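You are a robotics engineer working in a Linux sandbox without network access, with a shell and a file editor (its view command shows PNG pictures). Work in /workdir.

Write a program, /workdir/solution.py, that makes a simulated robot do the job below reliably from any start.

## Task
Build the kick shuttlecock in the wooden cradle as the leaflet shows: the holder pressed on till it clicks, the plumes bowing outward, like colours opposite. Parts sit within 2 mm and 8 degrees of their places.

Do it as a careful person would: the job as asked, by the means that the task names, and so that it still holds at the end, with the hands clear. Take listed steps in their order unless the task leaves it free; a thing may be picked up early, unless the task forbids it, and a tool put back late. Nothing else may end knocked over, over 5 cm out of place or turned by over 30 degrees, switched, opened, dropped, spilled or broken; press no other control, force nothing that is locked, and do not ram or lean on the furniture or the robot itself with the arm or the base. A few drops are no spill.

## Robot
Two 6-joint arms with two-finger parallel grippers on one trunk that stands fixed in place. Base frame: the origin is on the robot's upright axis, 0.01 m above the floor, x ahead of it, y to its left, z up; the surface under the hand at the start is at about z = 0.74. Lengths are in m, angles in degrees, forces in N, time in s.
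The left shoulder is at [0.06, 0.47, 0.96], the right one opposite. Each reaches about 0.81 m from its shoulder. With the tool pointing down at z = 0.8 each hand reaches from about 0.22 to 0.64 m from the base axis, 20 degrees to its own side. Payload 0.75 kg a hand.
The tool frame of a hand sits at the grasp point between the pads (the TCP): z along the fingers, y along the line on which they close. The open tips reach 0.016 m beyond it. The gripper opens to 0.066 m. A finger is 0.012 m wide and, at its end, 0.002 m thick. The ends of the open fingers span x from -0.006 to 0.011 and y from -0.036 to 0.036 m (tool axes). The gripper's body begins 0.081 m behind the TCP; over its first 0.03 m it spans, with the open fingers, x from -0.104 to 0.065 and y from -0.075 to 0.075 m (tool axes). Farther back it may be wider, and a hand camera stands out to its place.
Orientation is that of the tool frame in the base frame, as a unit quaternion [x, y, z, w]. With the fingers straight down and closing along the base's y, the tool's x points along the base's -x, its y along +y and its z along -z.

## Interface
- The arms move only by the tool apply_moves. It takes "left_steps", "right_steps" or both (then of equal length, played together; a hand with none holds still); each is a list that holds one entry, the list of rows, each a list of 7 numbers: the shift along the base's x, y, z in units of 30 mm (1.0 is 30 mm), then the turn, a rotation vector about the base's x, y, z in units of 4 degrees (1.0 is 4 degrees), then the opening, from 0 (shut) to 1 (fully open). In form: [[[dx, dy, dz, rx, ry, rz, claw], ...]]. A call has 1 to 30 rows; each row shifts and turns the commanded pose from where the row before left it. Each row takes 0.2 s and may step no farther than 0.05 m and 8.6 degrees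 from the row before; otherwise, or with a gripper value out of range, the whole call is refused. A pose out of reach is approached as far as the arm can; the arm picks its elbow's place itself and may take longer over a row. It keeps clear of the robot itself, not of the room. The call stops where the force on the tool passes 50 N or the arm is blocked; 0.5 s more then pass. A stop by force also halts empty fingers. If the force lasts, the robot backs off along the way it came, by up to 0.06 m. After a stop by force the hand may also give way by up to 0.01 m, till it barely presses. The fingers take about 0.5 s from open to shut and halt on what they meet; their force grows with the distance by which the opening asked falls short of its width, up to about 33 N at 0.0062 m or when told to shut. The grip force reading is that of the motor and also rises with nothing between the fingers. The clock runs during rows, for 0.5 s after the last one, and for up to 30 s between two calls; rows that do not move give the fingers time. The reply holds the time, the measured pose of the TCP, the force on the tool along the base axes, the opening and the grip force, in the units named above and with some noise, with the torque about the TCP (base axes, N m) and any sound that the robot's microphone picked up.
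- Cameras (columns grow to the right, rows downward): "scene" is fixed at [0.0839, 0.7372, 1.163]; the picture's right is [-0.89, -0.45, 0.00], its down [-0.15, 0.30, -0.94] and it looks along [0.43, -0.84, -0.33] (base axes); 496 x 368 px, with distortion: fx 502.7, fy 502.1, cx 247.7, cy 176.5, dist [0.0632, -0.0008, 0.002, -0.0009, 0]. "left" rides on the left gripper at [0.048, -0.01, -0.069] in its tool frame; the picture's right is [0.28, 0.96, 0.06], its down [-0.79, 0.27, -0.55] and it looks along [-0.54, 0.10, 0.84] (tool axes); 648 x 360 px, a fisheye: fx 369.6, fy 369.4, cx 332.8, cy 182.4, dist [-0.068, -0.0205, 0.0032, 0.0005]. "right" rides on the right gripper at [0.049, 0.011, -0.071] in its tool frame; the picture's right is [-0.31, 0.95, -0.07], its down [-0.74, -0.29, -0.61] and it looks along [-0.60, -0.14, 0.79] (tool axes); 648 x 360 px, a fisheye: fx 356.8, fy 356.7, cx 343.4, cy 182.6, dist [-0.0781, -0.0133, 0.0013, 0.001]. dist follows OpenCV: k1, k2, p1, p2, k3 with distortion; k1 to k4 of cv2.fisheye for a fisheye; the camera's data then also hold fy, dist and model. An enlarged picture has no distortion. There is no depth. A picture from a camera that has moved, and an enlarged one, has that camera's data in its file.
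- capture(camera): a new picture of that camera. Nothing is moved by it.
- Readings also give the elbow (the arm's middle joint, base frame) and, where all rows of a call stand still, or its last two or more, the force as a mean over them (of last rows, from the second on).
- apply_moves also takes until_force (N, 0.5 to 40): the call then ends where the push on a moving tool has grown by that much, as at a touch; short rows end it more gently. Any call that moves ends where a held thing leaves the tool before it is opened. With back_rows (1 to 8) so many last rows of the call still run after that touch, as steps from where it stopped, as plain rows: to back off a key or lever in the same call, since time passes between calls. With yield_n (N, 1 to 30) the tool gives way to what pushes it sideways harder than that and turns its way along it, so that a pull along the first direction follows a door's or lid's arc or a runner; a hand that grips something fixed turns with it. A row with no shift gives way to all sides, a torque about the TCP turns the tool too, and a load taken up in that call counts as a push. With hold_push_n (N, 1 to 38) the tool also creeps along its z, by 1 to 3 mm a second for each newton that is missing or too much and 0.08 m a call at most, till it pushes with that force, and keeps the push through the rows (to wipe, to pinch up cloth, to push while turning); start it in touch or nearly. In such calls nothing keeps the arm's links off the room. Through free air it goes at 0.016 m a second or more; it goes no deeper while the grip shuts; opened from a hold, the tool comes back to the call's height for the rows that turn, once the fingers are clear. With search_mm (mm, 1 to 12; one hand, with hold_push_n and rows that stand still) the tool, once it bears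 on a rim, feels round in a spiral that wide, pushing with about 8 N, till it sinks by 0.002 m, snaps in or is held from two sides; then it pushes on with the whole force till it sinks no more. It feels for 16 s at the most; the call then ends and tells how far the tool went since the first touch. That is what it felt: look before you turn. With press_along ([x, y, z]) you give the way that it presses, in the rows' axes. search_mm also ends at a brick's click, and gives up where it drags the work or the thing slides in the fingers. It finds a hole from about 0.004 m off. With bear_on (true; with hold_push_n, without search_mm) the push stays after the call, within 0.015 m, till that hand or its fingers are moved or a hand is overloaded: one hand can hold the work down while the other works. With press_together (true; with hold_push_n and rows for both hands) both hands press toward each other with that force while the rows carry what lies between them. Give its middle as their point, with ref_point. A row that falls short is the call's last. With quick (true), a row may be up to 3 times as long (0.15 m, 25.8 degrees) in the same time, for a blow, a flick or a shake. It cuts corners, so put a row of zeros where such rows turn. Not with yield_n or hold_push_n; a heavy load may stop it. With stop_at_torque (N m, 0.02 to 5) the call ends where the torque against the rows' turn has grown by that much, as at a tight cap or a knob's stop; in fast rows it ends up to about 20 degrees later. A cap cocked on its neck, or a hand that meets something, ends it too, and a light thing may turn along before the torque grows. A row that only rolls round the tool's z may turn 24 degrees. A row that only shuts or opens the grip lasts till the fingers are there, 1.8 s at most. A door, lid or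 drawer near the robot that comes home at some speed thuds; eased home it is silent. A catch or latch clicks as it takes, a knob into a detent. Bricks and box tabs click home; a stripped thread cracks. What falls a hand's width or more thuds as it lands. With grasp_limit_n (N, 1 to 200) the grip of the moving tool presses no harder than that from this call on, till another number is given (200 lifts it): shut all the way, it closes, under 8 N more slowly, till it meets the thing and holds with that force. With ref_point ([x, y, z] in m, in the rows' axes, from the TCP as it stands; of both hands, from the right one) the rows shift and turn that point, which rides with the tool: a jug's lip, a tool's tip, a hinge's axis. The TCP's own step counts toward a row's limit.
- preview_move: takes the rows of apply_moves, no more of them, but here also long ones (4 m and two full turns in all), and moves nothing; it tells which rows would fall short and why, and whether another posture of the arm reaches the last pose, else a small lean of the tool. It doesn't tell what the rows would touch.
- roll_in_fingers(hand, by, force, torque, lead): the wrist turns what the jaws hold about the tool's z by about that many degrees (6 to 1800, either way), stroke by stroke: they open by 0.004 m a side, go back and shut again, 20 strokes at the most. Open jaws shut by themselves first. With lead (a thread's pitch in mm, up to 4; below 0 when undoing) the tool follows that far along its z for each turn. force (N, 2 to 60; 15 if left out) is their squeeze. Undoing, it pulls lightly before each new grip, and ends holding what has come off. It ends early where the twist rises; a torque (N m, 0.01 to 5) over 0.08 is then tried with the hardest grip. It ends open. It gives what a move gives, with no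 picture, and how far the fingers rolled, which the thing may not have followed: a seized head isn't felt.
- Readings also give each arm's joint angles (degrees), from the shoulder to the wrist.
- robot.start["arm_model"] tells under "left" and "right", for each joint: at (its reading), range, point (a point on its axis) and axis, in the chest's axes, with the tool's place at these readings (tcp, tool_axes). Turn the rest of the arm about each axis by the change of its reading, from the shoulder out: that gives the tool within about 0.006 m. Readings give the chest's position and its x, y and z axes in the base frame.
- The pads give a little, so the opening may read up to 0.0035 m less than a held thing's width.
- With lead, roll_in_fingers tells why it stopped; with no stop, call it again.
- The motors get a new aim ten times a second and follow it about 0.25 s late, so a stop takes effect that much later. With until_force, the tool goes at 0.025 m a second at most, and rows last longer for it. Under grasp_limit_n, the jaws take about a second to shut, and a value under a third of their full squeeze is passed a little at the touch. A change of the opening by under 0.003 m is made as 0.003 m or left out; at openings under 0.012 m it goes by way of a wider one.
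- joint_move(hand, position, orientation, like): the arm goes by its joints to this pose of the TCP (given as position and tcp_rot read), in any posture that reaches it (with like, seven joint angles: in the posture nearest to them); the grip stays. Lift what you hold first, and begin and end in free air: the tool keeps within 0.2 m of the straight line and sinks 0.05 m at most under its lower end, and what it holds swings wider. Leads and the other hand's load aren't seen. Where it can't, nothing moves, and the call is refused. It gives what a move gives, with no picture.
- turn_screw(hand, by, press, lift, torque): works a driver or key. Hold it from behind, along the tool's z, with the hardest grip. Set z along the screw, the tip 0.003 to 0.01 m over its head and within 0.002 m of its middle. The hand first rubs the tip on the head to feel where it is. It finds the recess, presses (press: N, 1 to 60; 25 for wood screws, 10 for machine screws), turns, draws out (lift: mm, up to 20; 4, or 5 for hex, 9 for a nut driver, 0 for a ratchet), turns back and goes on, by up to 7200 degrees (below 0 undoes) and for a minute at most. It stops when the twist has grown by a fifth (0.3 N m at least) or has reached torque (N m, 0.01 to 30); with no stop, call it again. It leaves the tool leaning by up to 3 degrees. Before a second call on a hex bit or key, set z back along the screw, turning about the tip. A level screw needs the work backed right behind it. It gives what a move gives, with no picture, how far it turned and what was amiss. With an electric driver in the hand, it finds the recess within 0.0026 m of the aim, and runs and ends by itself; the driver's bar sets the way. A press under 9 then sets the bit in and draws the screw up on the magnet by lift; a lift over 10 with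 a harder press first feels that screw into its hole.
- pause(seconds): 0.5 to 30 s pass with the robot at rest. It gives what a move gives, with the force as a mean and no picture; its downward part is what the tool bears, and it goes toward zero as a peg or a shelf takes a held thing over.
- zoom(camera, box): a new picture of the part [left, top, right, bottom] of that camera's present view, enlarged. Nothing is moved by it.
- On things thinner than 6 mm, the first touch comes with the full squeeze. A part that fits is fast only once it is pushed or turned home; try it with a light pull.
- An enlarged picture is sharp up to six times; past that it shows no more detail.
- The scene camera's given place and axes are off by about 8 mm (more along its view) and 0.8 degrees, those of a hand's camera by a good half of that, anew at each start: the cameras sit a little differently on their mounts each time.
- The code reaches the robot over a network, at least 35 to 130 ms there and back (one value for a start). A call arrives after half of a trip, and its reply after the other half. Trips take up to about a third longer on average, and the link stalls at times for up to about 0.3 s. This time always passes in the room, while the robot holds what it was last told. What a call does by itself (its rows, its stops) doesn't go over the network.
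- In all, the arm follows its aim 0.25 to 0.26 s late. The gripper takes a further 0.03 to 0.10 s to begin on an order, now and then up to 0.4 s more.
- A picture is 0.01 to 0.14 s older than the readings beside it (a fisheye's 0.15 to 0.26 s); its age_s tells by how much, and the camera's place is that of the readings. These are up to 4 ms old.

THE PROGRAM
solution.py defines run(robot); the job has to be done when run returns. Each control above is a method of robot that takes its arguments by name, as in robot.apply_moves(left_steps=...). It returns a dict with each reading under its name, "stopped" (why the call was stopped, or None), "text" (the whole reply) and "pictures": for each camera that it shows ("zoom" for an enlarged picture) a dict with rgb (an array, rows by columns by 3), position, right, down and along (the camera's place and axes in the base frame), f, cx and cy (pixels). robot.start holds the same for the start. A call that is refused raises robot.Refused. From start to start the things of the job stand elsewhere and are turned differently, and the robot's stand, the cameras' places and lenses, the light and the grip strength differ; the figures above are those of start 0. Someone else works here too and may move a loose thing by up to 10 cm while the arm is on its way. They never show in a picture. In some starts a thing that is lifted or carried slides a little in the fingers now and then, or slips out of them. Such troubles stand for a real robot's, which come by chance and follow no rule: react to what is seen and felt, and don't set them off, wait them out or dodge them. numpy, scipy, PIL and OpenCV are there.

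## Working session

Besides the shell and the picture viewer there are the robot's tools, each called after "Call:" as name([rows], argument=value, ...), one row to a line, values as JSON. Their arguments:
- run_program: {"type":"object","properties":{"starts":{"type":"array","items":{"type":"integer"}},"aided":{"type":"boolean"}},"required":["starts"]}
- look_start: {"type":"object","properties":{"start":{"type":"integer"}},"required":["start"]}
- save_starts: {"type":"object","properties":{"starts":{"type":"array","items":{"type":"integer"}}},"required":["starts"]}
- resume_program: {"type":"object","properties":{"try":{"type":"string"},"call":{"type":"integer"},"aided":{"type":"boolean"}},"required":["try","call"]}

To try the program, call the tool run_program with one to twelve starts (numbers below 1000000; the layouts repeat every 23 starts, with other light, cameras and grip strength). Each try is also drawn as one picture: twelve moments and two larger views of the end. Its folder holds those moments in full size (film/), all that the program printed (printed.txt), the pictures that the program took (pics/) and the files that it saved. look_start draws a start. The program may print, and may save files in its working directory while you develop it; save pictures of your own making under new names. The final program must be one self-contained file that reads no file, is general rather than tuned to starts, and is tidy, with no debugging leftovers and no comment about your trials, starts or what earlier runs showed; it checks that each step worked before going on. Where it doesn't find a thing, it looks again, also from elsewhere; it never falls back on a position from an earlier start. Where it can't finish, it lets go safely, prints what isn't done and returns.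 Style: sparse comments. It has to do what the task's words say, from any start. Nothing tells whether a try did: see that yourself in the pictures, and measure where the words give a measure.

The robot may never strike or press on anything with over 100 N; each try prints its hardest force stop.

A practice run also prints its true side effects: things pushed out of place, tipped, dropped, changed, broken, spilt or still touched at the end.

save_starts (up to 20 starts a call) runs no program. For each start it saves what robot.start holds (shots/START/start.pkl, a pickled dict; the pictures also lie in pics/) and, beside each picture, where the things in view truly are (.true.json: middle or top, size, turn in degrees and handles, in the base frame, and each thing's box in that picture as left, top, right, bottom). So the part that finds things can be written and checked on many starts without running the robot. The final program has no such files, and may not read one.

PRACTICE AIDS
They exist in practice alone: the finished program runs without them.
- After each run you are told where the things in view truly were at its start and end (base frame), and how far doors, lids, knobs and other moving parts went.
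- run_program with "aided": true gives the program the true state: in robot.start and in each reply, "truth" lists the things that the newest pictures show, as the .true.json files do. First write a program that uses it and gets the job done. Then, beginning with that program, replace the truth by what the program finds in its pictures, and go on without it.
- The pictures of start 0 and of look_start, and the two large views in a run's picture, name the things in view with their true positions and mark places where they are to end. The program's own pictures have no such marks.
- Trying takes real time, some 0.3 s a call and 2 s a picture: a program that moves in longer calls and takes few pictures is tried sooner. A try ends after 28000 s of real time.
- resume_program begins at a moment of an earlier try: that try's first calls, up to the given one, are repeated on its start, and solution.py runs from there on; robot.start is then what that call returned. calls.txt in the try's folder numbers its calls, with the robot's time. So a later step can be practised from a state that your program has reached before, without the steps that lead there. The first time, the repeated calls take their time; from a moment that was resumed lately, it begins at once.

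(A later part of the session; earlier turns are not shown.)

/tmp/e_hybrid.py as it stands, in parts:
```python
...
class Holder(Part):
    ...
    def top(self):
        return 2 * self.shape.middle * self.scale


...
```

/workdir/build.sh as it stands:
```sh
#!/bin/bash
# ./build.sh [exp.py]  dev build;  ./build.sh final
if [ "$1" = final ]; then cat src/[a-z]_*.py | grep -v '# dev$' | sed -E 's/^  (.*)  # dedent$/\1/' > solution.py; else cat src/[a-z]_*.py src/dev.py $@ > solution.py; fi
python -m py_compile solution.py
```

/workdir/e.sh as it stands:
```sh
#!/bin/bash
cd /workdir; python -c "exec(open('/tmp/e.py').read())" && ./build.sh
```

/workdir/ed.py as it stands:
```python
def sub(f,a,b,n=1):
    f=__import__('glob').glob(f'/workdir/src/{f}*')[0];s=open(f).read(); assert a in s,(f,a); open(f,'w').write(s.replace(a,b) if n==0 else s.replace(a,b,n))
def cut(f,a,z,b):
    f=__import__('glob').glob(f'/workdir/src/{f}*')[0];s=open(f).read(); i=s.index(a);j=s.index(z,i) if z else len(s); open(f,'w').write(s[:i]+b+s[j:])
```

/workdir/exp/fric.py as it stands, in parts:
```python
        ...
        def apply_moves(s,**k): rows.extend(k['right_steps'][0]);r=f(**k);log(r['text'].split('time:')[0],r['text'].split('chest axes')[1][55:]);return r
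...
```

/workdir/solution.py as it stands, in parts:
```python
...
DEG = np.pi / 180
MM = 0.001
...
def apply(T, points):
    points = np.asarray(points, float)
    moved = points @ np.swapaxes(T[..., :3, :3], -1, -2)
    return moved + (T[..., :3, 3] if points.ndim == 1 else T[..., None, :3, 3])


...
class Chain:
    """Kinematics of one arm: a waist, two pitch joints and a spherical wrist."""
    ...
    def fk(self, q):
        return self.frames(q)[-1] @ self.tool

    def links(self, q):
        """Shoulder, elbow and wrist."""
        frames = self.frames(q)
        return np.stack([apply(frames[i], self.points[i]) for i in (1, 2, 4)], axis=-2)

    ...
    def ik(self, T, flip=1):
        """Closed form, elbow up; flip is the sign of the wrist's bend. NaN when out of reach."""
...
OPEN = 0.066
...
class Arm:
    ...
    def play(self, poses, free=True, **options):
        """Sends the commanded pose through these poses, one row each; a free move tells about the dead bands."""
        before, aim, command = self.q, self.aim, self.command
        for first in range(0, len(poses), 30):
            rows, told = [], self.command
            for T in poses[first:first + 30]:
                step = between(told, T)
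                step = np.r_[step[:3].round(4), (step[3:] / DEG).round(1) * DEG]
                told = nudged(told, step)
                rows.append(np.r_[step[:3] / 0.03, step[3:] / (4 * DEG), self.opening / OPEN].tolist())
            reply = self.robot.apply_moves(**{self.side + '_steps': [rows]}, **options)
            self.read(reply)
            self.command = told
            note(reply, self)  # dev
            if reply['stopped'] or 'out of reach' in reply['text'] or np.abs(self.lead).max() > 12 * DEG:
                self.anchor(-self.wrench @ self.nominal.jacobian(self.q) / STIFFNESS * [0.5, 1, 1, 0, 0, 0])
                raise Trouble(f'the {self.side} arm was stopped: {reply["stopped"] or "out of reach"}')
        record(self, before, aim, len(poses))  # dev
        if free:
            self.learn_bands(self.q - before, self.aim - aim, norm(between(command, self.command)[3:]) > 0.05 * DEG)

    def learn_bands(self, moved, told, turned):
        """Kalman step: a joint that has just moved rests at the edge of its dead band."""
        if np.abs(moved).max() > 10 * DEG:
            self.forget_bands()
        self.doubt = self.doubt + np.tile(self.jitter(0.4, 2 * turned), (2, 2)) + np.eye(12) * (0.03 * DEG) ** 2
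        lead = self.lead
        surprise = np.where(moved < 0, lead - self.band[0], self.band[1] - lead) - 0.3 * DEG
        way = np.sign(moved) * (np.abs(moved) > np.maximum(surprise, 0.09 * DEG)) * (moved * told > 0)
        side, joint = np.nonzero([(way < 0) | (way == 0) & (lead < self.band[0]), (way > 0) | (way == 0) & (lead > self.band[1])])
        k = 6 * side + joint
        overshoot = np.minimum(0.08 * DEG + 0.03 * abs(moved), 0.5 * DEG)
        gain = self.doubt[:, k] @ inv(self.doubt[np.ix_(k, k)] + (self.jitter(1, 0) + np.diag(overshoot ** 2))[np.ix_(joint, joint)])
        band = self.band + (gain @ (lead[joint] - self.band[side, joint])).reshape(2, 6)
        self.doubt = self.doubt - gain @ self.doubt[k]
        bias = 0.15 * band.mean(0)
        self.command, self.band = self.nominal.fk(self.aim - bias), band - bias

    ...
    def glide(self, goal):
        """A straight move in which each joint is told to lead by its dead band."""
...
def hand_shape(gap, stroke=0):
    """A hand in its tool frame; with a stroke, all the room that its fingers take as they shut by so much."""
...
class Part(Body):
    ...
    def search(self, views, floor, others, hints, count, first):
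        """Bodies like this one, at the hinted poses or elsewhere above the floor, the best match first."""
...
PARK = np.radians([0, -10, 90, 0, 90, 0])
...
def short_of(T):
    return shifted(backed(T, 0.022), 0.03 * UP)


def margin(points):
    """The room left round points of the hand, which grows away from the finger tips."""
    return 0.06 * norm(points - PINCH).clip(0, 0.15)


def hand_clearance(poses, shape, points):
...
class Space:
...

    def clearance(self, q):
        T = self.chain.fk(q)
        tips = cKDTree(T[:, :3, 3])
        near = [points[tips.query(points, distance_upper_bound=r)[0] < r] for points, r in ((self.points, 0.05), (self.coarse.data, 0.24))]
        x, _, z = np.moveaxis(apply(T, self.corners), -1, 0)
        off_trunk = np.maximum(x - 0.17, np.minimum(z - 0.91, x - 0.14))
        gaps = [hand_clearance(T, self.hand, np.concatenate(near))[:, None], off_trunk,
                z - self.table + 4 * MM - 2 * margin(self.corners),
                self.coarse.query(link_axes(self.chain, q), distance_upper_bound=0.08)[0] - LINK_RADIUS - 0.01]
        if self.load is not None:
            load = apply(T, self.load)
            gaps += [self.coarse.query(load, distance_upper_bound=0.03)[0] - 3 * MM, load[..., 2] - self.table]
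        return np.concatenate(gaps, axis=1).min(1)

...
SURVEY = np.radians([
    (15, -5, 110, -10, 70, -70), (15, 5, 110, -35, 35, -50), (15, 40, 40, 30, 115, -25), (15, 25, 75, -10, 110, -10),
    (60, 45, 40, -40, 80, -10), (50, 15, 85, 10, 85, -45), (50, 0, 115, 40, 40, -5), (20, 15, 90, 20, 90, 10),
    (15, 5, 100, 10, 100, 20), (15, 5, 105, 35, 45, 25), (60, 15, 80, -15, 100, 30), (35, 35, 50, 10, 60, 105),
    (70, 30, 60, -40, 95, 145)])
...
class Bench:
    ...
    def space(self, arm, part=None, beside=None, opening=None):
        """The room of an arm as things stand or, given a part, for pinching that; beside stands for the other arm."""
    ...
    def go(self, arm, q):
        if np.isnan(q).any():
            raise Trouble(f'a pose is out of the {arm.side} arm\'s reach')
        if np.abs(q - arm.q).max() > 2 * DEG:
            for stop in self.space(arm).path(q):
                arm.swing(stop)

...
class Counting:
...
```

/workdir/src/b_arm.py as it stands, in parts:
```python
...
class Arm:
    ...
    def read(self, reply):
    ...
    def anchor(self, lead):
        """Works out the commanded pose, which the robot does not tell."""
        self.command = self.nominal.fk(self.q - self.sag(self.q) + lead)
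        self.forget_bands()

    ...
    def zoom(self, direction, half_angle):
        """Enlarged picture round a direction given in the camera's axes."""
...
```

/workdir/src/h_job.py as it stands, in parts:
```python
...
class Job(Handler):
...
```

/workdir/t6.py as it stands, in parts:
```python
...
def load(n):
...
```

Call:
resume_program(try="055_start125", call=1)

```text
start 125: the program crashed; ended at 4 s after 0 calls; force stops 0; side effects: none; picture: runs/058_start125/film.png
truly, at the start (base frame, m): rubber foot middle [0.322, 0.13, 0.766], turned -163.0 degrees; steel washer middle [0.515, 0.135, 0.772], turned -93.0 degrees; red disc middle [0.443, 0.122, 0.772], turned 104.0 degrees; yellow disc middle [0.587, 0.15, 0.772], turned 108.0 degrees; pink plume middle [0.31, 0.006, 0.757], turned -163.0 degrees; green plume middle [0.576, -0.025, 0.757], turned 95.0 degrees; pink plume middle [0.512, -0.174, 0.757], turned -101.0 degrees; green plume middle [0.53, -0.01, 0.757], turned 83.0 degrees; feather holder middle [0.404, -0.044, 0.766], turned -122.0 degrees; tension disc middle [0.501, 0.229, 0.773], turned 99.0 degrees; peg board middle [0.521, 0.136, 0.765], turned -79.0 degrees; tension disc middle [0.49, 0.295, 0.773], turned 99.0 degrees; tension buffer middle [0.573, 0.241, 0.767], turned 99.0 degrees; brass pillar middle [0.562, 0.307, 0.776], turned 99.0 degrees; parts board middle [0.572, 0.275, 0.766], turned -81.0 degrees; thread guide middle [0.65, 0.254, 0.792], turned 99.0 degrees
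truly, at the end (base frame, m): rubber foot middle [0.322, 0.13, 0.766], turned -163.0 degrees; steel washer middle [0.515, 0.135, 0.772], turned -93.0 degrees; red disc middle [0.443, 0.122, 0.772], turned 104.0 degrees; yellow disc middle [0.587, 0.15, 0.772], turned 108.0 degrees; pink plume middle [0.31, 0.006, 0.757], turned -163.0 degrees; green plume middle [0.576, -0.025, 0.757], turned 95.0 degrees; pink plume middle [0.512, -0.174, 0.757], turned -101.0 degrees; green plume middle [0.53, -0.01, 0.757], turned 83.0 degrees; feather holder middle [0.404, -0.044, 0.766], turned -122.0 degrees; tension disc middle [0.501, 0.229, 0.773], turned 99.0 degrees; peg board middle [0.521, 0.136, 0.765], turned -79.0 degrees; tension disc middle [0.49, 0.295, 0.773], turned 99.0 degrees; tension buffer middle [0.573, 0.241, 0.767], turned 99.0 degrees; brass pillar middle [0.562, 0.307, 0.776], turned 99.0 degrees; parts board middle [0.572, 0.275, 0.766], turned -81.0 degrees; thread guide middle [0.65, 0.254, 0.792], turned 99.0 degrees
Traceback (most recent call last):
  File "solution.py", line 2197, in run
    job = Job(robot)
  File "solution.py", line 1464, in __init__
    self.arms = {side: Arm(robot, side) for side in SIDES}
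                       ~~~^^^^^^^^^^^^^
  File "solution.py", line 236, in __init__
    self.lens = robot.start['pictures'][side]
                ~~~~~~~~~~~~~~~~~~~~~~~^^^^^^
KeyError: 'left'
```

Call:
resume_program(try="055_start125", call=0)

```text
refused: call: 1 to 763 in that try
```

Call:
save_starts(starts=[125])

```text
shots/125: start.pkl, pics/000_scene.true.json, pics/000_right.true.json, pics/000_left.true.json
```

```bash
cd /workdir && python - <<'EOF'
s=open('exp_trunk.py').read()
s=s.replace("    job = Job(robot)\n","    now = robot.start; robot.start = pickle.load(open('/workdir/shots/125/start.pkl', 'rb'))\n    job = Job(robot)\n    for arm in job.arms.values():\n        arm.read(now); arm.anchor(0)\n")
open('exp_trunk.py','w').write(s)
EOF
./build.sh exp_trunk.py; ls shots/125
```

```text
pics
start.pkl
```

Call:
resume_program(try="055_start125", call=1)

```text
start 125: the program ran to its end; ended at 47 s after 303 calls; force stops 0; side effects: none; picture: runs/060_start125/film.png
truly, at the start (base frame, m): rubber foot middle [0.322, 0.13, 0.766], turned -163.0 degrees; steel washer middle [0.515, 0.135, 0.772], turned -93.0 degrees; red disc middle [0.443, 0.122, 0.772], turned 104.0 degrees; yellow disc middle [0.587, 0.15, 0.772], turned 108.0 degrees; pink plume middle [0.31, 0.006, 0.757], turned -163.0 degrees; green plume middle [0.576, -0.025, 0.757], turned 95.0 degrees; pink plume middle [0.512, -0.174, 0.757], turned -101.0 degrees; green plume middle [0.53, -0.01, 0.757], turned 83.0 degrees; feather holder middle [0.404, -0.044, 0.766], turned -122.0 degrees; tension disc middle [0.501, 0.229, 0.773], turned 99.0 degrees; peg board middle [0.521, 0.136, 0.765], turned -79.0 degrees; tension disc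 middle [0.49, 0.295, 0.773], turned 99.0 degrees; tension buffer middle [0.573, 0.241, 0.767], turned 99.0 degrees; brass pillar middle [0.562, 0.307, 0.776], turned 99.0 degrees; parts board middle [0.572, 0.275, 0.766], turned -81.0 degrees; thread guide middle [0.65, 0.254, 0.792], turned 99.0 degrees
truly, at the end (base frame, m): rubber foot middle [0.322, 0.13, 0.766], turned -163.0 degrees; steel washer middle [0.515, 0.135, 0.772], turned -93.0 degrees; red disc middle [0.443, 0.122, 0.772], turned 104.0 degrees; yellow disc middle [0.587, 0.15, 0.772], turned 108.0 degrees; pink plume middle [0.31, 0.006, 0.757], turned -163.0 degrees; green plume middle [0.576, -0.025, 0.757], turned 95.0 degrees; pink plume middle [0.512, -0.174, 0.757], turned -101.0 degrees; green plume middle [0.53, -0.01, 0.757], turned 83.0 degrees; feather holder middle [0.404, -0.044, 0.766], turned -122.0 degrees; tension disc middle [0.49, 0.295, 0.773], turned 99.0 degrees; brass pillar middle [0.562, 0.307, 0.776], turned 99.0 degrees; tension disc middle [0.501, 0.229, 0.773], turned 99.0 degrees; folded red t-shirt middle [0.667, -0.364, 0.783], turned -76.0 degrees; parts board middle [0.572, 0.275, 0.766], turned -81.0 degrees
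300
```

```bash
cd /workdir && ./build.sh && cat > t95.py <<'EOF'
import re, solution as S
from solution import *
start, out = pickle.load(open('trunk.pkl','rb'))
corners = np.concatenate(hand_shape(0.02).pieces)
rows=[]
for o in out:
    ch = Chain(start, o['side'])
    m = re.search(r'fall short: row ([\d, ]+)', o['text'])
    bad = [int(v) for v in m.group(1).split(',')] if m else []
    bad = [b for b in bad if b >= 8]
    k = bad[0] if bad else 31
    T = o['poses'][min(k,30)]
    P = apply(T, corners); x,_,z = P.T
    off = np.maximum(x-0.17, np.minimum(z-0.91, x-0.14))
    q = ch.ik(T); w = ch.links(q)[2]
    rows.append((off.min()/MM, k, *corners[off.argmin()]/MM, *P[off.argmin()]/MM, *w/MM, *(q/DEG)[2:5], 'body' in o['text']))
R = np.array(rows); R = R[np.argsort(-R[:,0])]
print(len(R), (R[:,1]<31).sum())
print(R[R[:,1]<31][:40].round(0))
print(np.percentile(R[(R[:,1]<31)&(R[:,-1]>0),0],[0,10,50,90,100]))
ch = Chain(start,'left'); q=np.radians([58.9, 18.3, 143.2, -155.9, 27.2, -58.0]); T=ch.fk(q)
corners = np.concatenate(hand_shape(0.03).pieces)
P = apply(T, corners); x,_,z = P.T
off = np.maximum(x-0.17, np.minimum(z-0.91, x-0.14)); print(off.min(), corners[off.argmin()], P[off.argmin()], ch.links(q))
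EOF
OMP_NUM_THREADS=1 python t95.py
```

```text
300 125
[[  41.   15. -118.  -22. -123.  211.  245.  909.  274.  360.  967.  144.   92.   12.    0.]
 [  22.   18.  -42.  -32. -200.  192. -415.  788.  195. -408.  840.  155. -156.  107.    1.]
 [  21.   19.  -42.   32. -200.  191.  170.  788.  206.  122.  804.  106.  -95.   92.    1.]
 [  19.   19.   32.   32. -200.  189.  333.  783.  193.  291.  768.  133. -122.  100.    1.]
 [  15.   22.   32.   32. -200.  185.   48.  870.  189.   87.  847.  103. -111.   80.    1.]
 [  14.   22.   32.  -32. -200.  184. -269.  837.  195. -312.  845.  145. -145.   96.    1.]
 [  14.   22.  -42.  -32. -200.  184.  -30.  777.  205.  -48.  822.   90. -143.   57.    1.]
 [  13.   20.   32.  -32. -200.  183. -176.  833.  200. -134.  837.  112.  -87.   72.    1.]
 [  11.   21.   32.  -32. -200.  181. -147.  819.  205. -109.  824.  105.  -80.   89.    1.]
 [  11.   21.   32.   32. -200.  181.  100.  811.  200.  140.  814.  112. -138.   80.    1.]
 [  10.   21.  -42.   32. -200.  180.   -2.  850.  195.   48.  845.   62.  -82.   87.    1.]
 [   9.   23.   32.  -32. -200.  179. -257.  820.  198. -227.  847.  132.  -86.   93.    1.]
 [   8.   21.  -42.  -32. -200.  178.  454.  780.  198.  498.  802.  150.  142.  113.    1.]
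 [   8.   22.   32.  -32. -200.  178. -143.  863.  203. -165.  832.  118. -159.   80.    1.]
 [   7.   22.  -42.  -32. -200.  177. -326.  828.  199. -280.  816.  137. -100.   83.    1.]
 [   5.   22.   25.   76.  -77.  175.  262.  802.  283.  356.  772.  129.  100.   94.    1.]
 [   5.   24.  -42.   32. -200.  175.  289.  866.  198.  247.  843.  135.  -84.   74.    1.]
 [   3.   24.   25.  -76.  -77.  173. -327.  807.  268. -437.  791.  138.   90.   95.    1.]
 [   3.   23.  -25.  -76. -101.  173. -147.  788.  248. -249.  779.  123.  141.   86.    1.]
 [   3.   23. -104.   22.  -96.  173. -195.  798.  308. -178.  857.  109.   -7.   88.    1.]
 [   2.   26.  -25.   76.  -77.  172.   68.  797.  252.  -26.  877.   83.  118.   24.    1.]
 [   2.   25.  -25.   76.  -77.  172.  -41.  820.  270.   67.  825.   88.  138.   63.    1.]
 [   1.   23.   32.   32. -200.  171. -283.  850.  190. -324.  851.  148. -157.   76.    1.]
 [   1.   23. -118.   22. -123.  171.  276.  874.  303.  328.  863.  132.  106.   77.    1.]
 [   1.   24.  -25.  -76.  -77.  171. -222.  851.  253. -151.  949.  115.  -13.   61.    1.]
 [   1.   25.   25.   76.  -77.  171.  355.  820.  253.  476.  832.  146.   89.   82.    1.]
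 [   0.   23.   25.   76. -101.  170.  277.  788.  219.  174.  845.  119.  -42.   81.    1.]
 [   0.   24. -118.  -22. -123.  170. -147.  825.  262.  -76.  908.   96.  -37.   84.    1.]
 [   0.   25.  -25.  -76. -101.  170. -229.  817.  230. -301.  903.  143.  144.   40.    1.]
 [   0.   25.   25.   76.  -77.  170.  357.  797.  262.  470.  816.  143.   87.   75.    1.]
 [  -0.   24.  -25.  -76. -101.  170.   61.  810.  233.  -36.  864.   64.  -30.  119.    1.]
 [  -0.   26.  -25.   76. -101.  170. -410.  835.  181. -373.  956.  162. -100.   35.    1.]
 [  -1.   26. -118.   22. -123.  169. -101.  811.  285.  -89.  893.   96.  -11.  107.    1.]
 [  -1.   24.   25.  -76. -101.  169.  -68.  828.  230.   35.  871.   88.  160.   30.    1.]
 [  -1.   26.   25.   76.  -77.  169. -170.  813.  257. -280.  773.  125.  126.   93.    1.]
 [  -2.   24. -118.  -22. -123.  168.  536.  817.  276.  627.  799.  129.   62.   94.    1.]
 [  -2.   24.   25.   76. -101.  168.  148.  807.  207.  268.  788.  131.  164.   94.    1.]
 [  -2.   26.   25.  -76.  -77.  168. -392.  834.  249. -465.  932.  155.   81.   50.    1.]
 [  -3.   25. -118.  -22. -123.  167. -246.  803.  206. -272.  938.  143. -147.   32.    1.]
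 [  -3.   24. -118.   22. -123.  167. -167.  831.  245.  -96.  927.  104.  -40.  100.    1.]]
[-25.18 -17.51  -5.48   7.69  21.81]
-0.0037741682268915 [-0.04  0.03 -0.2 ] [0.17 0.29 0.91] [[0.06 0.47 0.96]
 [0.14 0.34 1.23]
 [0.19 0.26 0.94]]
```

```bash
cd /workdir && cat > /tmp/e.py <<'EOF'
from ed import *
sub('g_', """        x, _, z = np.moveaxis(apply(T, self.corners), -1, 0)
        off_trunk = np.maximum(x - 0.17, np.minimum(z - 0.91, x - 0.14))
        gaps = [hand_clearance(T, self.hand, np.concatenate(near))[:, None], off_trunk,
                z - self.table + 4 * MM - 2 * margin(self.corners),
""", """        gaps = [hand_clearance(T, self.hand, np.concatenate(near))[:, None], self.off_trunk(q),
                apply(T, self.corners)[..., 2] - self.table + 4 * MM - 2 * margin(self.corners),
""")
sub('g_', """    def clearance(self, q):
""", """    def off_trunk(self, q):
        \"\"\"How far the hand and the wrist are from the limit that the robot, by its own model, keeps round its trunk.\"\"\"
        own = self.arm.nominal
        points = np.concatenate([apply(own.fk(q), self.corners), own.links(q)[:, 2:] - (0.036, 0, 0.036)], axis=1)
        x, _, z = np.moveaxis(points, -1, 0)
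        return np.maximum(x - 0.174, np.minimum(z - 0.914, x - 0.14))

    def clearance(self, q):
""")
sub('b_', """            if reply['stopped'] or 'out of reach' in reply['text'] or np.abs(self.lead).max() > 12 * DEG:
""", """            short = 'out of reach' in reply['text']
            if short:
                self.ease_off()
            if short or reply['stopped'] or np.abs(self.lead).max() > 12 * DEG:
""")
sub('b_', """    def learn_bands(self, moved, told, turned):
""", """    def ease_off(self):
        \"\"\"Steps up and away from the edge of the arm's reach, where even a move along that edge would fall short.\"\"\"
        for x, y in (1, 0), (-1, 0), (0, 1), (0, -1), (0, 0):
            rows = {self.side + '_steps': [[[0.2 * x, 0.2 * y, 0.2, 0, 0, 0, self.opening / OPEN]] * 2]}
            if 'fall short' not in self.robot.preview_move(**rows)['text']:
                return self.read(self.robot.apply_moves(**rows))

    def learn_bands(self, moved, told, turned):
""")
EOF
./e.sh && cat > t96.py <<'EOF'
from solution import *
import types
start = pickle.load(open('shots/125/start.pkl','rb'))
job = Job(types.SimpleNamespace(start=start))
for arm in job.arms.values():
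    arm.other.q = PARK
    sp = job.space(arm)
    x,_,z = np.moveaxis(apply(arm.chain.fk(SURVEY), sp.corners), -1, 0)
    print(np.maximum(x-0.17, np.minimum(z-0.91, x-0.14)).min(1)/MM)
    print(sp.off_trunk(np.r_[SURVEY,[PARK]]).min(1)/MM)
    print(sp.clearance(SURVEY)/MM)
EOF
OMP_NUM_THREADS=1 python t96.py
cat > exp_esc.py <<'EOF'

def run(robot):
    robot = Counting(robot)
    now = robot.start; robot.start = pickle.load(open('/workdir/shots/125/start.pkl', 'rb'))
    job = Job(robot)
    for arm in job.arms.values():
        arm.read(now); arm.anchor(0); arm.opening = round(arm.gap, 3)
    arm = job.arms['left']
    for k in range(4):
        try:
            arm.glide(short_of(arm.T)); job.go(arm, PARK); print('free', arm.q / DEG); break
        except Trouble as e:
            print(e, arm.T[:3, 3] / MM)
EOF
./build.sh exp_esc.py; cat runs/055_start106/printed.txt; grep -v "apply_moves$\|zoom$" runs/055_start106/calls.txt | head; wc -l runs/055_start106/calls.txt
```

```text
[143.69 207.27 288.03 232.29 165.47  92.89  63.12 183.04 144.98 216.04  77.64 279.98  62.47]
[139.69 195.16 284.03 228.29 160.53  88.89  63.12 179.04 140.98 204.83  77.64 275.74  55.53 176.42]
[20. 20. 20. 20. 20. 20. 20. 20. 20. 20. 20. 20. 20.]
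[143.78 207.34 288.05 232.37 165.48  92.87  63.21 183.13 145.08 216.15  77.68 279.91  62.41]
[139.78 195.21 284.05 228.37 160.54  88.87  63.21 179.13 141.08 204.86  77.68 275.71  55.55 176.54]
[20. 20. 20. 20. 20. 20. 20. 20. 20. 20. 20. 20. 20.]
Trouble: the right arm was stopped: stopped in row 2 (right hand): the force on the tool passed its limit at 50 N (the readings are from after the stop); the commanded pose is now the measured one
The shuttlecock is built.
760 runs/055_start106/calls.txt
```

Call:
resume_program(try="055_start125", call=753)

```text
start 125: the program ran to its end; ended at 1527 s after 7 calls; force stops 0; side effects: none; picture: runs/061_start125/film.png
truly, at the start (base frame, m): rubber foot middle [0.322, 0.13, 0.766], turned -163.0 degrees; steel washer middle [0.515, 0.135, 0.772], turned -93.0 degrees; red disc middle [0.443, 0.122, 0.772], turned 104.0 degrees; yellow disc middle [0.587, 0.15, 0.772], turned 108.0 degrees; pink plume middle [0.31, 0.006, 0.757], turned -163.0 degrees; green plume middle [0.576, -0.025, 0.757], turned 95.0 degrees; pink plume middle [0.512, -0.174, 0.757], turned -101.0 degrees; green plume middle [0.53, -0.01, 0.757], turned 83.0 degrees; feather holder middle [0.404, -0.044, 0.766], turned -122.0 degrees; tension disc middle [0.501, 0.229, 0.773], turned 99.0 degrees; peg board middle [0.521, 0.136, 0.765], turned -79.0 degrees; tension disc middle [0.49, 0.295, 0.773], turned 99.0 degrees; tension buffer middle [0.573, 0.241, 0.767], turned 99.0 degrees; brass pillar middle [0.562, 0.307, 0.776], turned 99.0 degrees; parts board middle [0.572, 0.275, 0.766], turned -81.0 degrees; thread guide middle [0.65, 0.254, 0.792], turned 99.0 degrees
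truly, at the end (base frame, m): rubber foot middle [0.478, 0.003, 0.778], turned 124.0 degrees; red disc middle [0.478, 0.003, 0.778], turned 59.0 degrees; yellow disc middle [0.479, 0.004, 0.781], turned 88.0 degrees; pink plume middle [0.471, 0.034, 0.857], turned 103.0 degrees; green plume middle [0.315, 0.113, 0.757], turned 160.0 degrees; pink plume middle [0.487, -0.027, 0.857], turned -77.0 degrees; green plume middle [0.53, -0.01, 0.757], turned 80.0 degrees; feather holder middle [0.479, 0.003, 0.796], turned -77.0 degrees; tension disc middle [0.49, 0.295, 0.773], turned 99.0 degrees; brass pillar middle [0.562, 0.307, 0.776], turned 99.0 degrees; tension disc middle [0.501, 0.229, 0.773], turned 99.0 degrees; folded red t-shirt middle [0.667, -0.364, 0.783], turned -76.0 degrees; parts board middle [0.572, 0.275, 0.766], turned -81.0 degrees
the left arm was stopped: out of reach [296.9  163.69 803.91]
free [ 0.27 -9.68 89.68 -0.24 90.28 -0.02]
```

View /workdir/runs/055_start106/film.png

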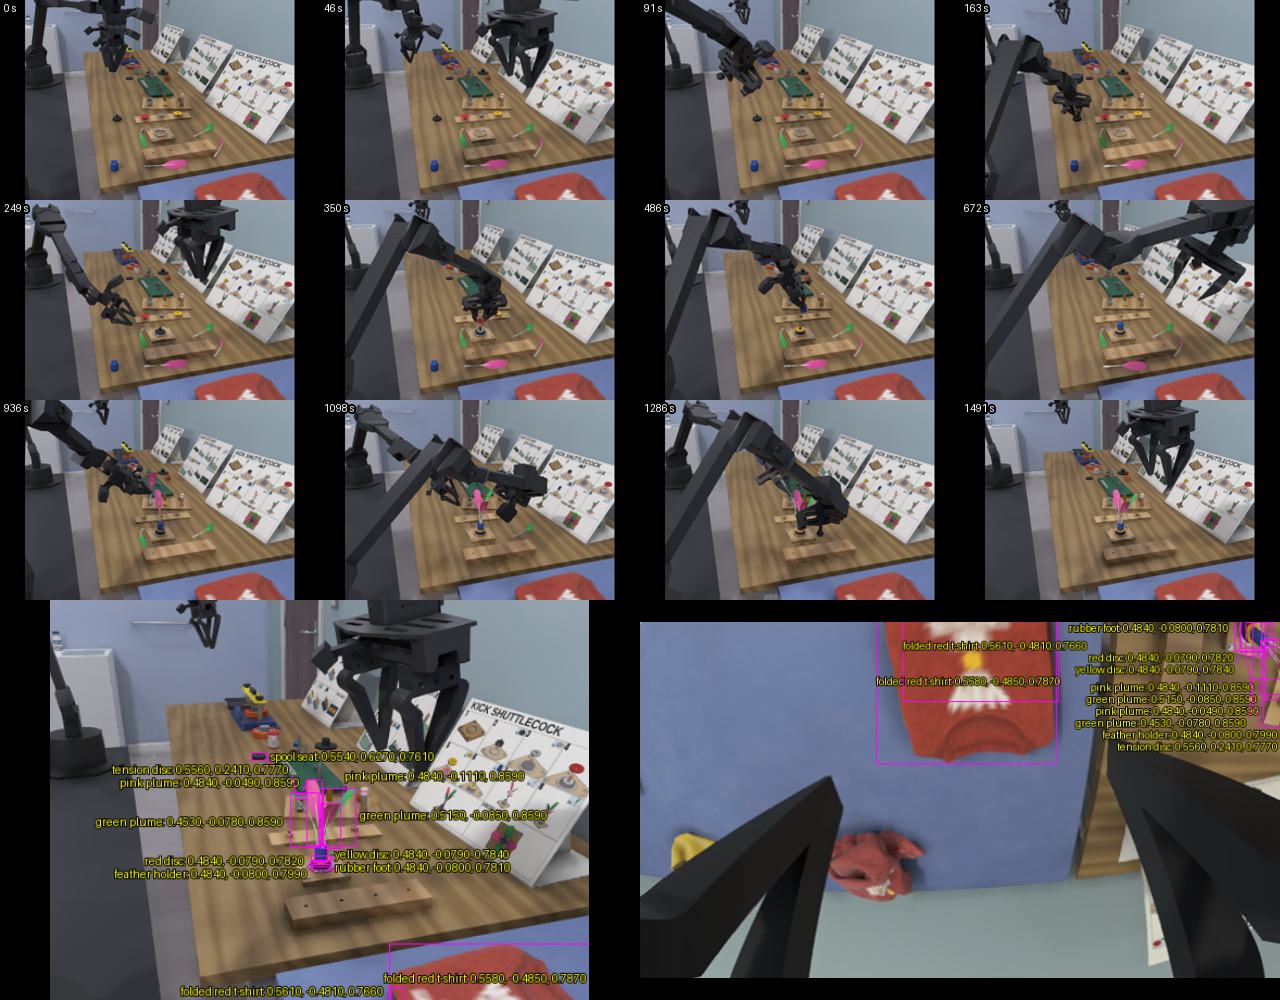

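```bash
cd /workdir && awk '$2>470 && $2<700 {printf "%s:%s:%s  ", $1,$2,substr($4,1,1)} END {print ""}' runs/055_start106/calls.txt; ls runs/055_start106/pics | wc -l; ls runs/055_start106/pics | head -4
```

```text
251:470.6:a  252:473.4:a  253:473.5:z  254:478.8:a  255:485.5:a  256:487.1:a  257:488.6:a  258:495.7:a  259:498.5:a  260:498.6:z  261:498.7:z  262:500.7:a  263:500.9:z  264:500.9:z  265:504.5:a  266:506.9:a  267:511.9:a  268:513.5:a  269:513.6:z  270:513.6:z  271:517.1:a  272:518.1:a  273:519.0:a  274:519.2:z  275:519.3:z  276:520.4:a  277:520.5:z  278:520.6:z  279:521.8:a  280:521.9:z  281:522.0:z  282:525.3:a  283:529.6:a  284:532.4:a  285:532.5:z  286:532.6:z  287:533.9:a  288:534.9:a  289:535.0:z  290:535.1:z  291:536.2:a  292:536.3:z  293:536.4:z  294:539.9:a  295:541.9:a  296:544.1:a  297:547.5:a  298:547.6:z  299:547.7:z  300:557.2:a  301:562.2:a  302:563.6:a  303:565.5:a  304:572.0:a  305:575.4:a  306:575.5:z  307:578.4:a  308:579.4:a  309:579.5:z  310:581.1:a  311:581.2:z  312:582.2:a  313:583.3:a  314:583.3:z  315:584.4:a  316:585.2:a  317:586.6:a  318:590.3:a  319:594.5:a  320:599.6:a  321:599.7:z  322:602.5:a  323:602.6:z  324:608.3:a  325:608.3:z  326:611.4:a  327:611.5:z  328:616.5:a  329:616.6:z  330:620.6:a  331:620.8:z  332:625.8:a  333:625.9:z  334:629.5:a  335:629.6:z  336:631.4:a  337:631.5:z  338:635.9:a  339:636.0:z  340:641.5:a  341:641.6:z  342:647.8:a  343:647.9:z  344:650.9:a  345:651.0:z  346:656.5:a  347:658.1:a  348:663.1:a  349:663.2:z  350:666.1:a  351:666.1:z  352:671.8:a  353:671.9:z  354:674.9:a  355:675.0:z  356:680.0:a  357:680.3:z  358:684.4:a  359:684.5:z  360:689.5:a  361:689.6:z  362:693.2:a  363:693.3:z  364:695.2:a  365:695.2:z  366:699.7:a  367:699.8:z  
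582
000_left.json
000_left.png
000_right.json
000_right.png
```

```bash
cd /workdir && cat > solution.py <<'EOF'
def run(robot):
    print('\n'.join(l for l in robot.start['text'].split('\n') if not l.startswith(('left', 'chest'))))
    print(robot.start['stopped'])
    robot.capture(camera='scene'); robot.capture(camera='right')
EOF
awk '$1<=314 && $4=="zoom"' runs/055_start106/calls.txt | wc -l
```

```text
121
```

Call:
resume_program(try="055_start106", call=316)

```text
start 106: the program ran to its end; ended at 585 s after 2 calls; force stops 1, the hardest at 50 N; side effects: kick feather is still touched; picture: runs/062_start106/film.png
truly, at the start (base frame, m): rubber foot middle [0.362, 0.102, 0.769], turned -118.0 degrees; steel washer middle [0.542, 0.052, 0.775], turned -82.0 degrees; red disc middle [0.47, 0.059, 0.776], turned 93.0 degrees; yellow disc middle [0.613, 0.042, 0.776], turned 73.0 degrees; pink plume middle [0.646, -0.212, 0.761], turned 114.0 degrees; green plume middle [0.423, -0.074, 0.761], turned -36.0 degrees; pink plume middle [0.434, -0.249, 0.761], turned 53.0 degrees; green plume middle [0.656, -0.102, 0.761], turned 91.0 degrees; feather holder middle [0.284, -0.216, 0.769], turned -138.0 degrees; tension disc middle [0.534, 0.179, 0.777], turned 70.0 degrees; peg board middle [0.547, 0.051, 0.768], turned -97.0 degrees; tension disc middle [0.556, 0.241, 0.777], turned 70.0 degrees; tension buffer middle [0.601, 0.155, 0.77], turned 70.0 degrees; feather block middle [0.501, -0.21, 0.767], turned -94.0 degrees; parts board middle [0.617, 0.184, 0.769], turned -110.0 degrees; brass pillar middle [0.624, 0.217, 0.78], turned 70.0 degrees
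truly, at the end (base frame, m): rubber foot middle [0.484, -0.08, 0.781], turned -88.0 degrees; steel washer middle [0.484, -0.079, 0.779], turned -156.0 degrees; red disc middle [0.484, -0.079, 0.781], turned 123.0 degrees; yellow disc middle [0.484, -0.079, 0.784], turned 57.0 degrees; pink plume middle [0.646, -0.212, 0.761], turned 114.0 degrees; green plume middle [0.423, -0.074, 0.761], turned -36.0 degrees; pink plume middle [0.432, -0.256, 0.759], turned 44.0 degrees; green plume middle [0.656, -0.102, 0.761], turned 91.0 degrees; feather holder middle [0.484, -0.08, 0.799], turned -4.0 degrees; feather block middle [0.501, -0.21, 0.767], turned -94.0 degrees; folded red t-shirt middle [0.561, -0.481, 0.766], turned -95.0 degrees; folded red t-shirt middle [0.558, -0.485, 0.787], turned -93.0 degrees; peg board middle [0.546, 0.052, 0.768], turned -97.0 degrees; spool seat middle [0.554, 0.627, 0.761], turned 45.0 degrees; tension disc middle [0.556, 0.241, 0.777], turned 70.0 degrees
time: 585.2
right_position: [0.4129, -0.2603, 0.7775]
right_tcp_rot: [0.131, 0.915, 0.379, 0.049]
right_contact_force: [0.9, 0.4, -1.3]
right_mean force: [-4.57, -1.59, 5.73]
right_torque: [0.01, 0.03, 0.03]
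right_finger_gap: 0.0018
right_gripper_force: 32.7
right_joint angles: [13.1, 29.5, 0.0, 126.1, 91.4, 38.4, -53.3]
right_elbow: [0.2541, -0.4251, 1.192]
right joints allow a turn about the tool's z of: [230.0, -120.0]
stops so far: 1, the hardest at 50 N
stopped in row 2 (right hand): the force on the tool passed its limit at 50 N (the readings are from after the stop); the commanded pose is now the measured one
stopped in row 2 (right hand): the force on the tool passed its limit at 50 N (the readings are from after the stop); the commanded pose is now the measured one
```

```bash
cd /workdir && ls runs/062_start106/pics | grep png | tail -3; ls runs/055_start106/pics | grep png | sed -n 121,125p; python - <<'EOF'
import cv2, glob, numpy as np
a=sorted(glob.glob('runs/062_start106/pics/*.png'))[-2:]
b=sorted(glob.glob('runs/055_start106/pics/*zoom.png'))[118:121]
ims=[cv2.imread(f) for f in a]; top=np.hstack([cv2.resize(i,(int(i.shape[1]*400/i.shape[0]),400)) for i in ims])
bot=np.hstack([cv2.resize(cv2.imread(f),(top.shape[1]//3,400)) for f in b]); bot=cv2.resize(bot,(top.shape[1],400))
cv2.imwrite('/tmp/v.png',np.vstack([top,bot]))
EOF
```

```text
357_scene.png
358_right.png
345_zoom.png
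348_zoom.png
350_zoom.png
353_zoom.png
360_zoom.png
```

View /tmp/v.png

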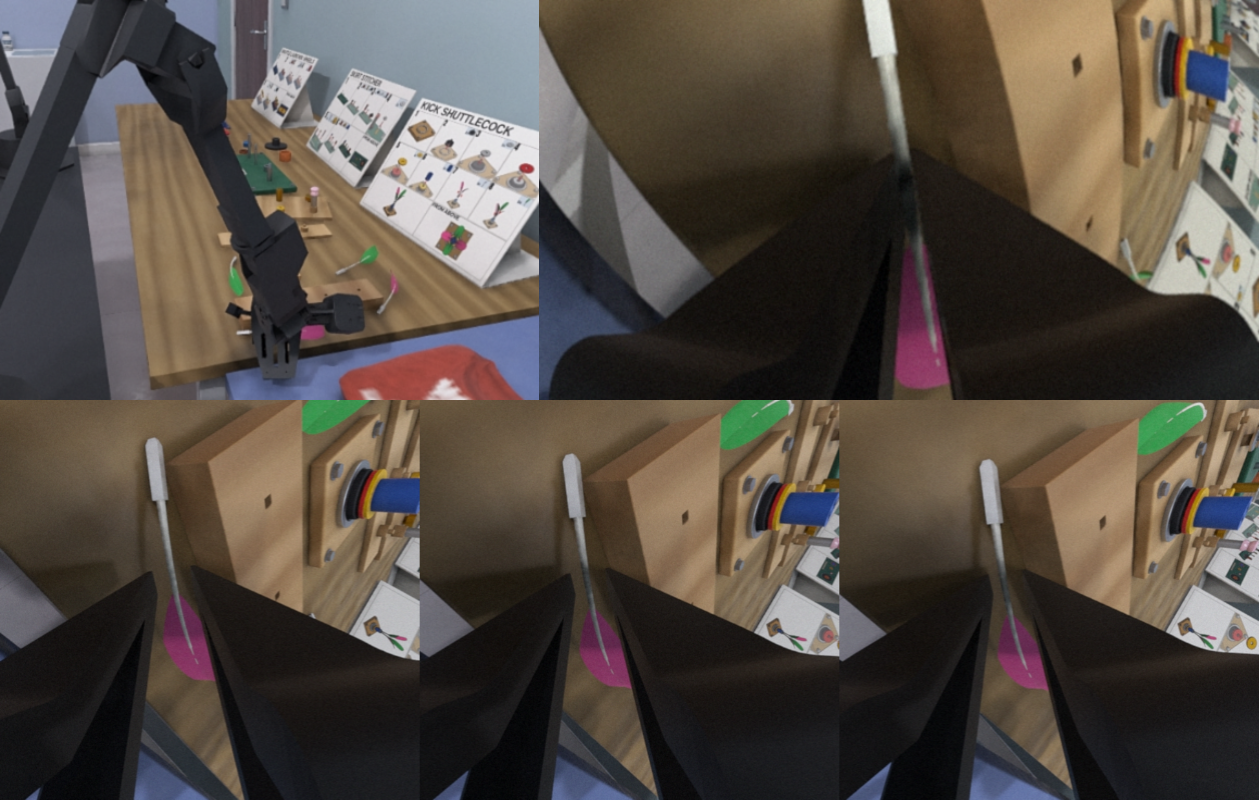

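```bash
cd /workdir && ./build.sh && df -h /workdir | tail -1
```

```text
/dev/vda        252G   17G   65G  21% /
```

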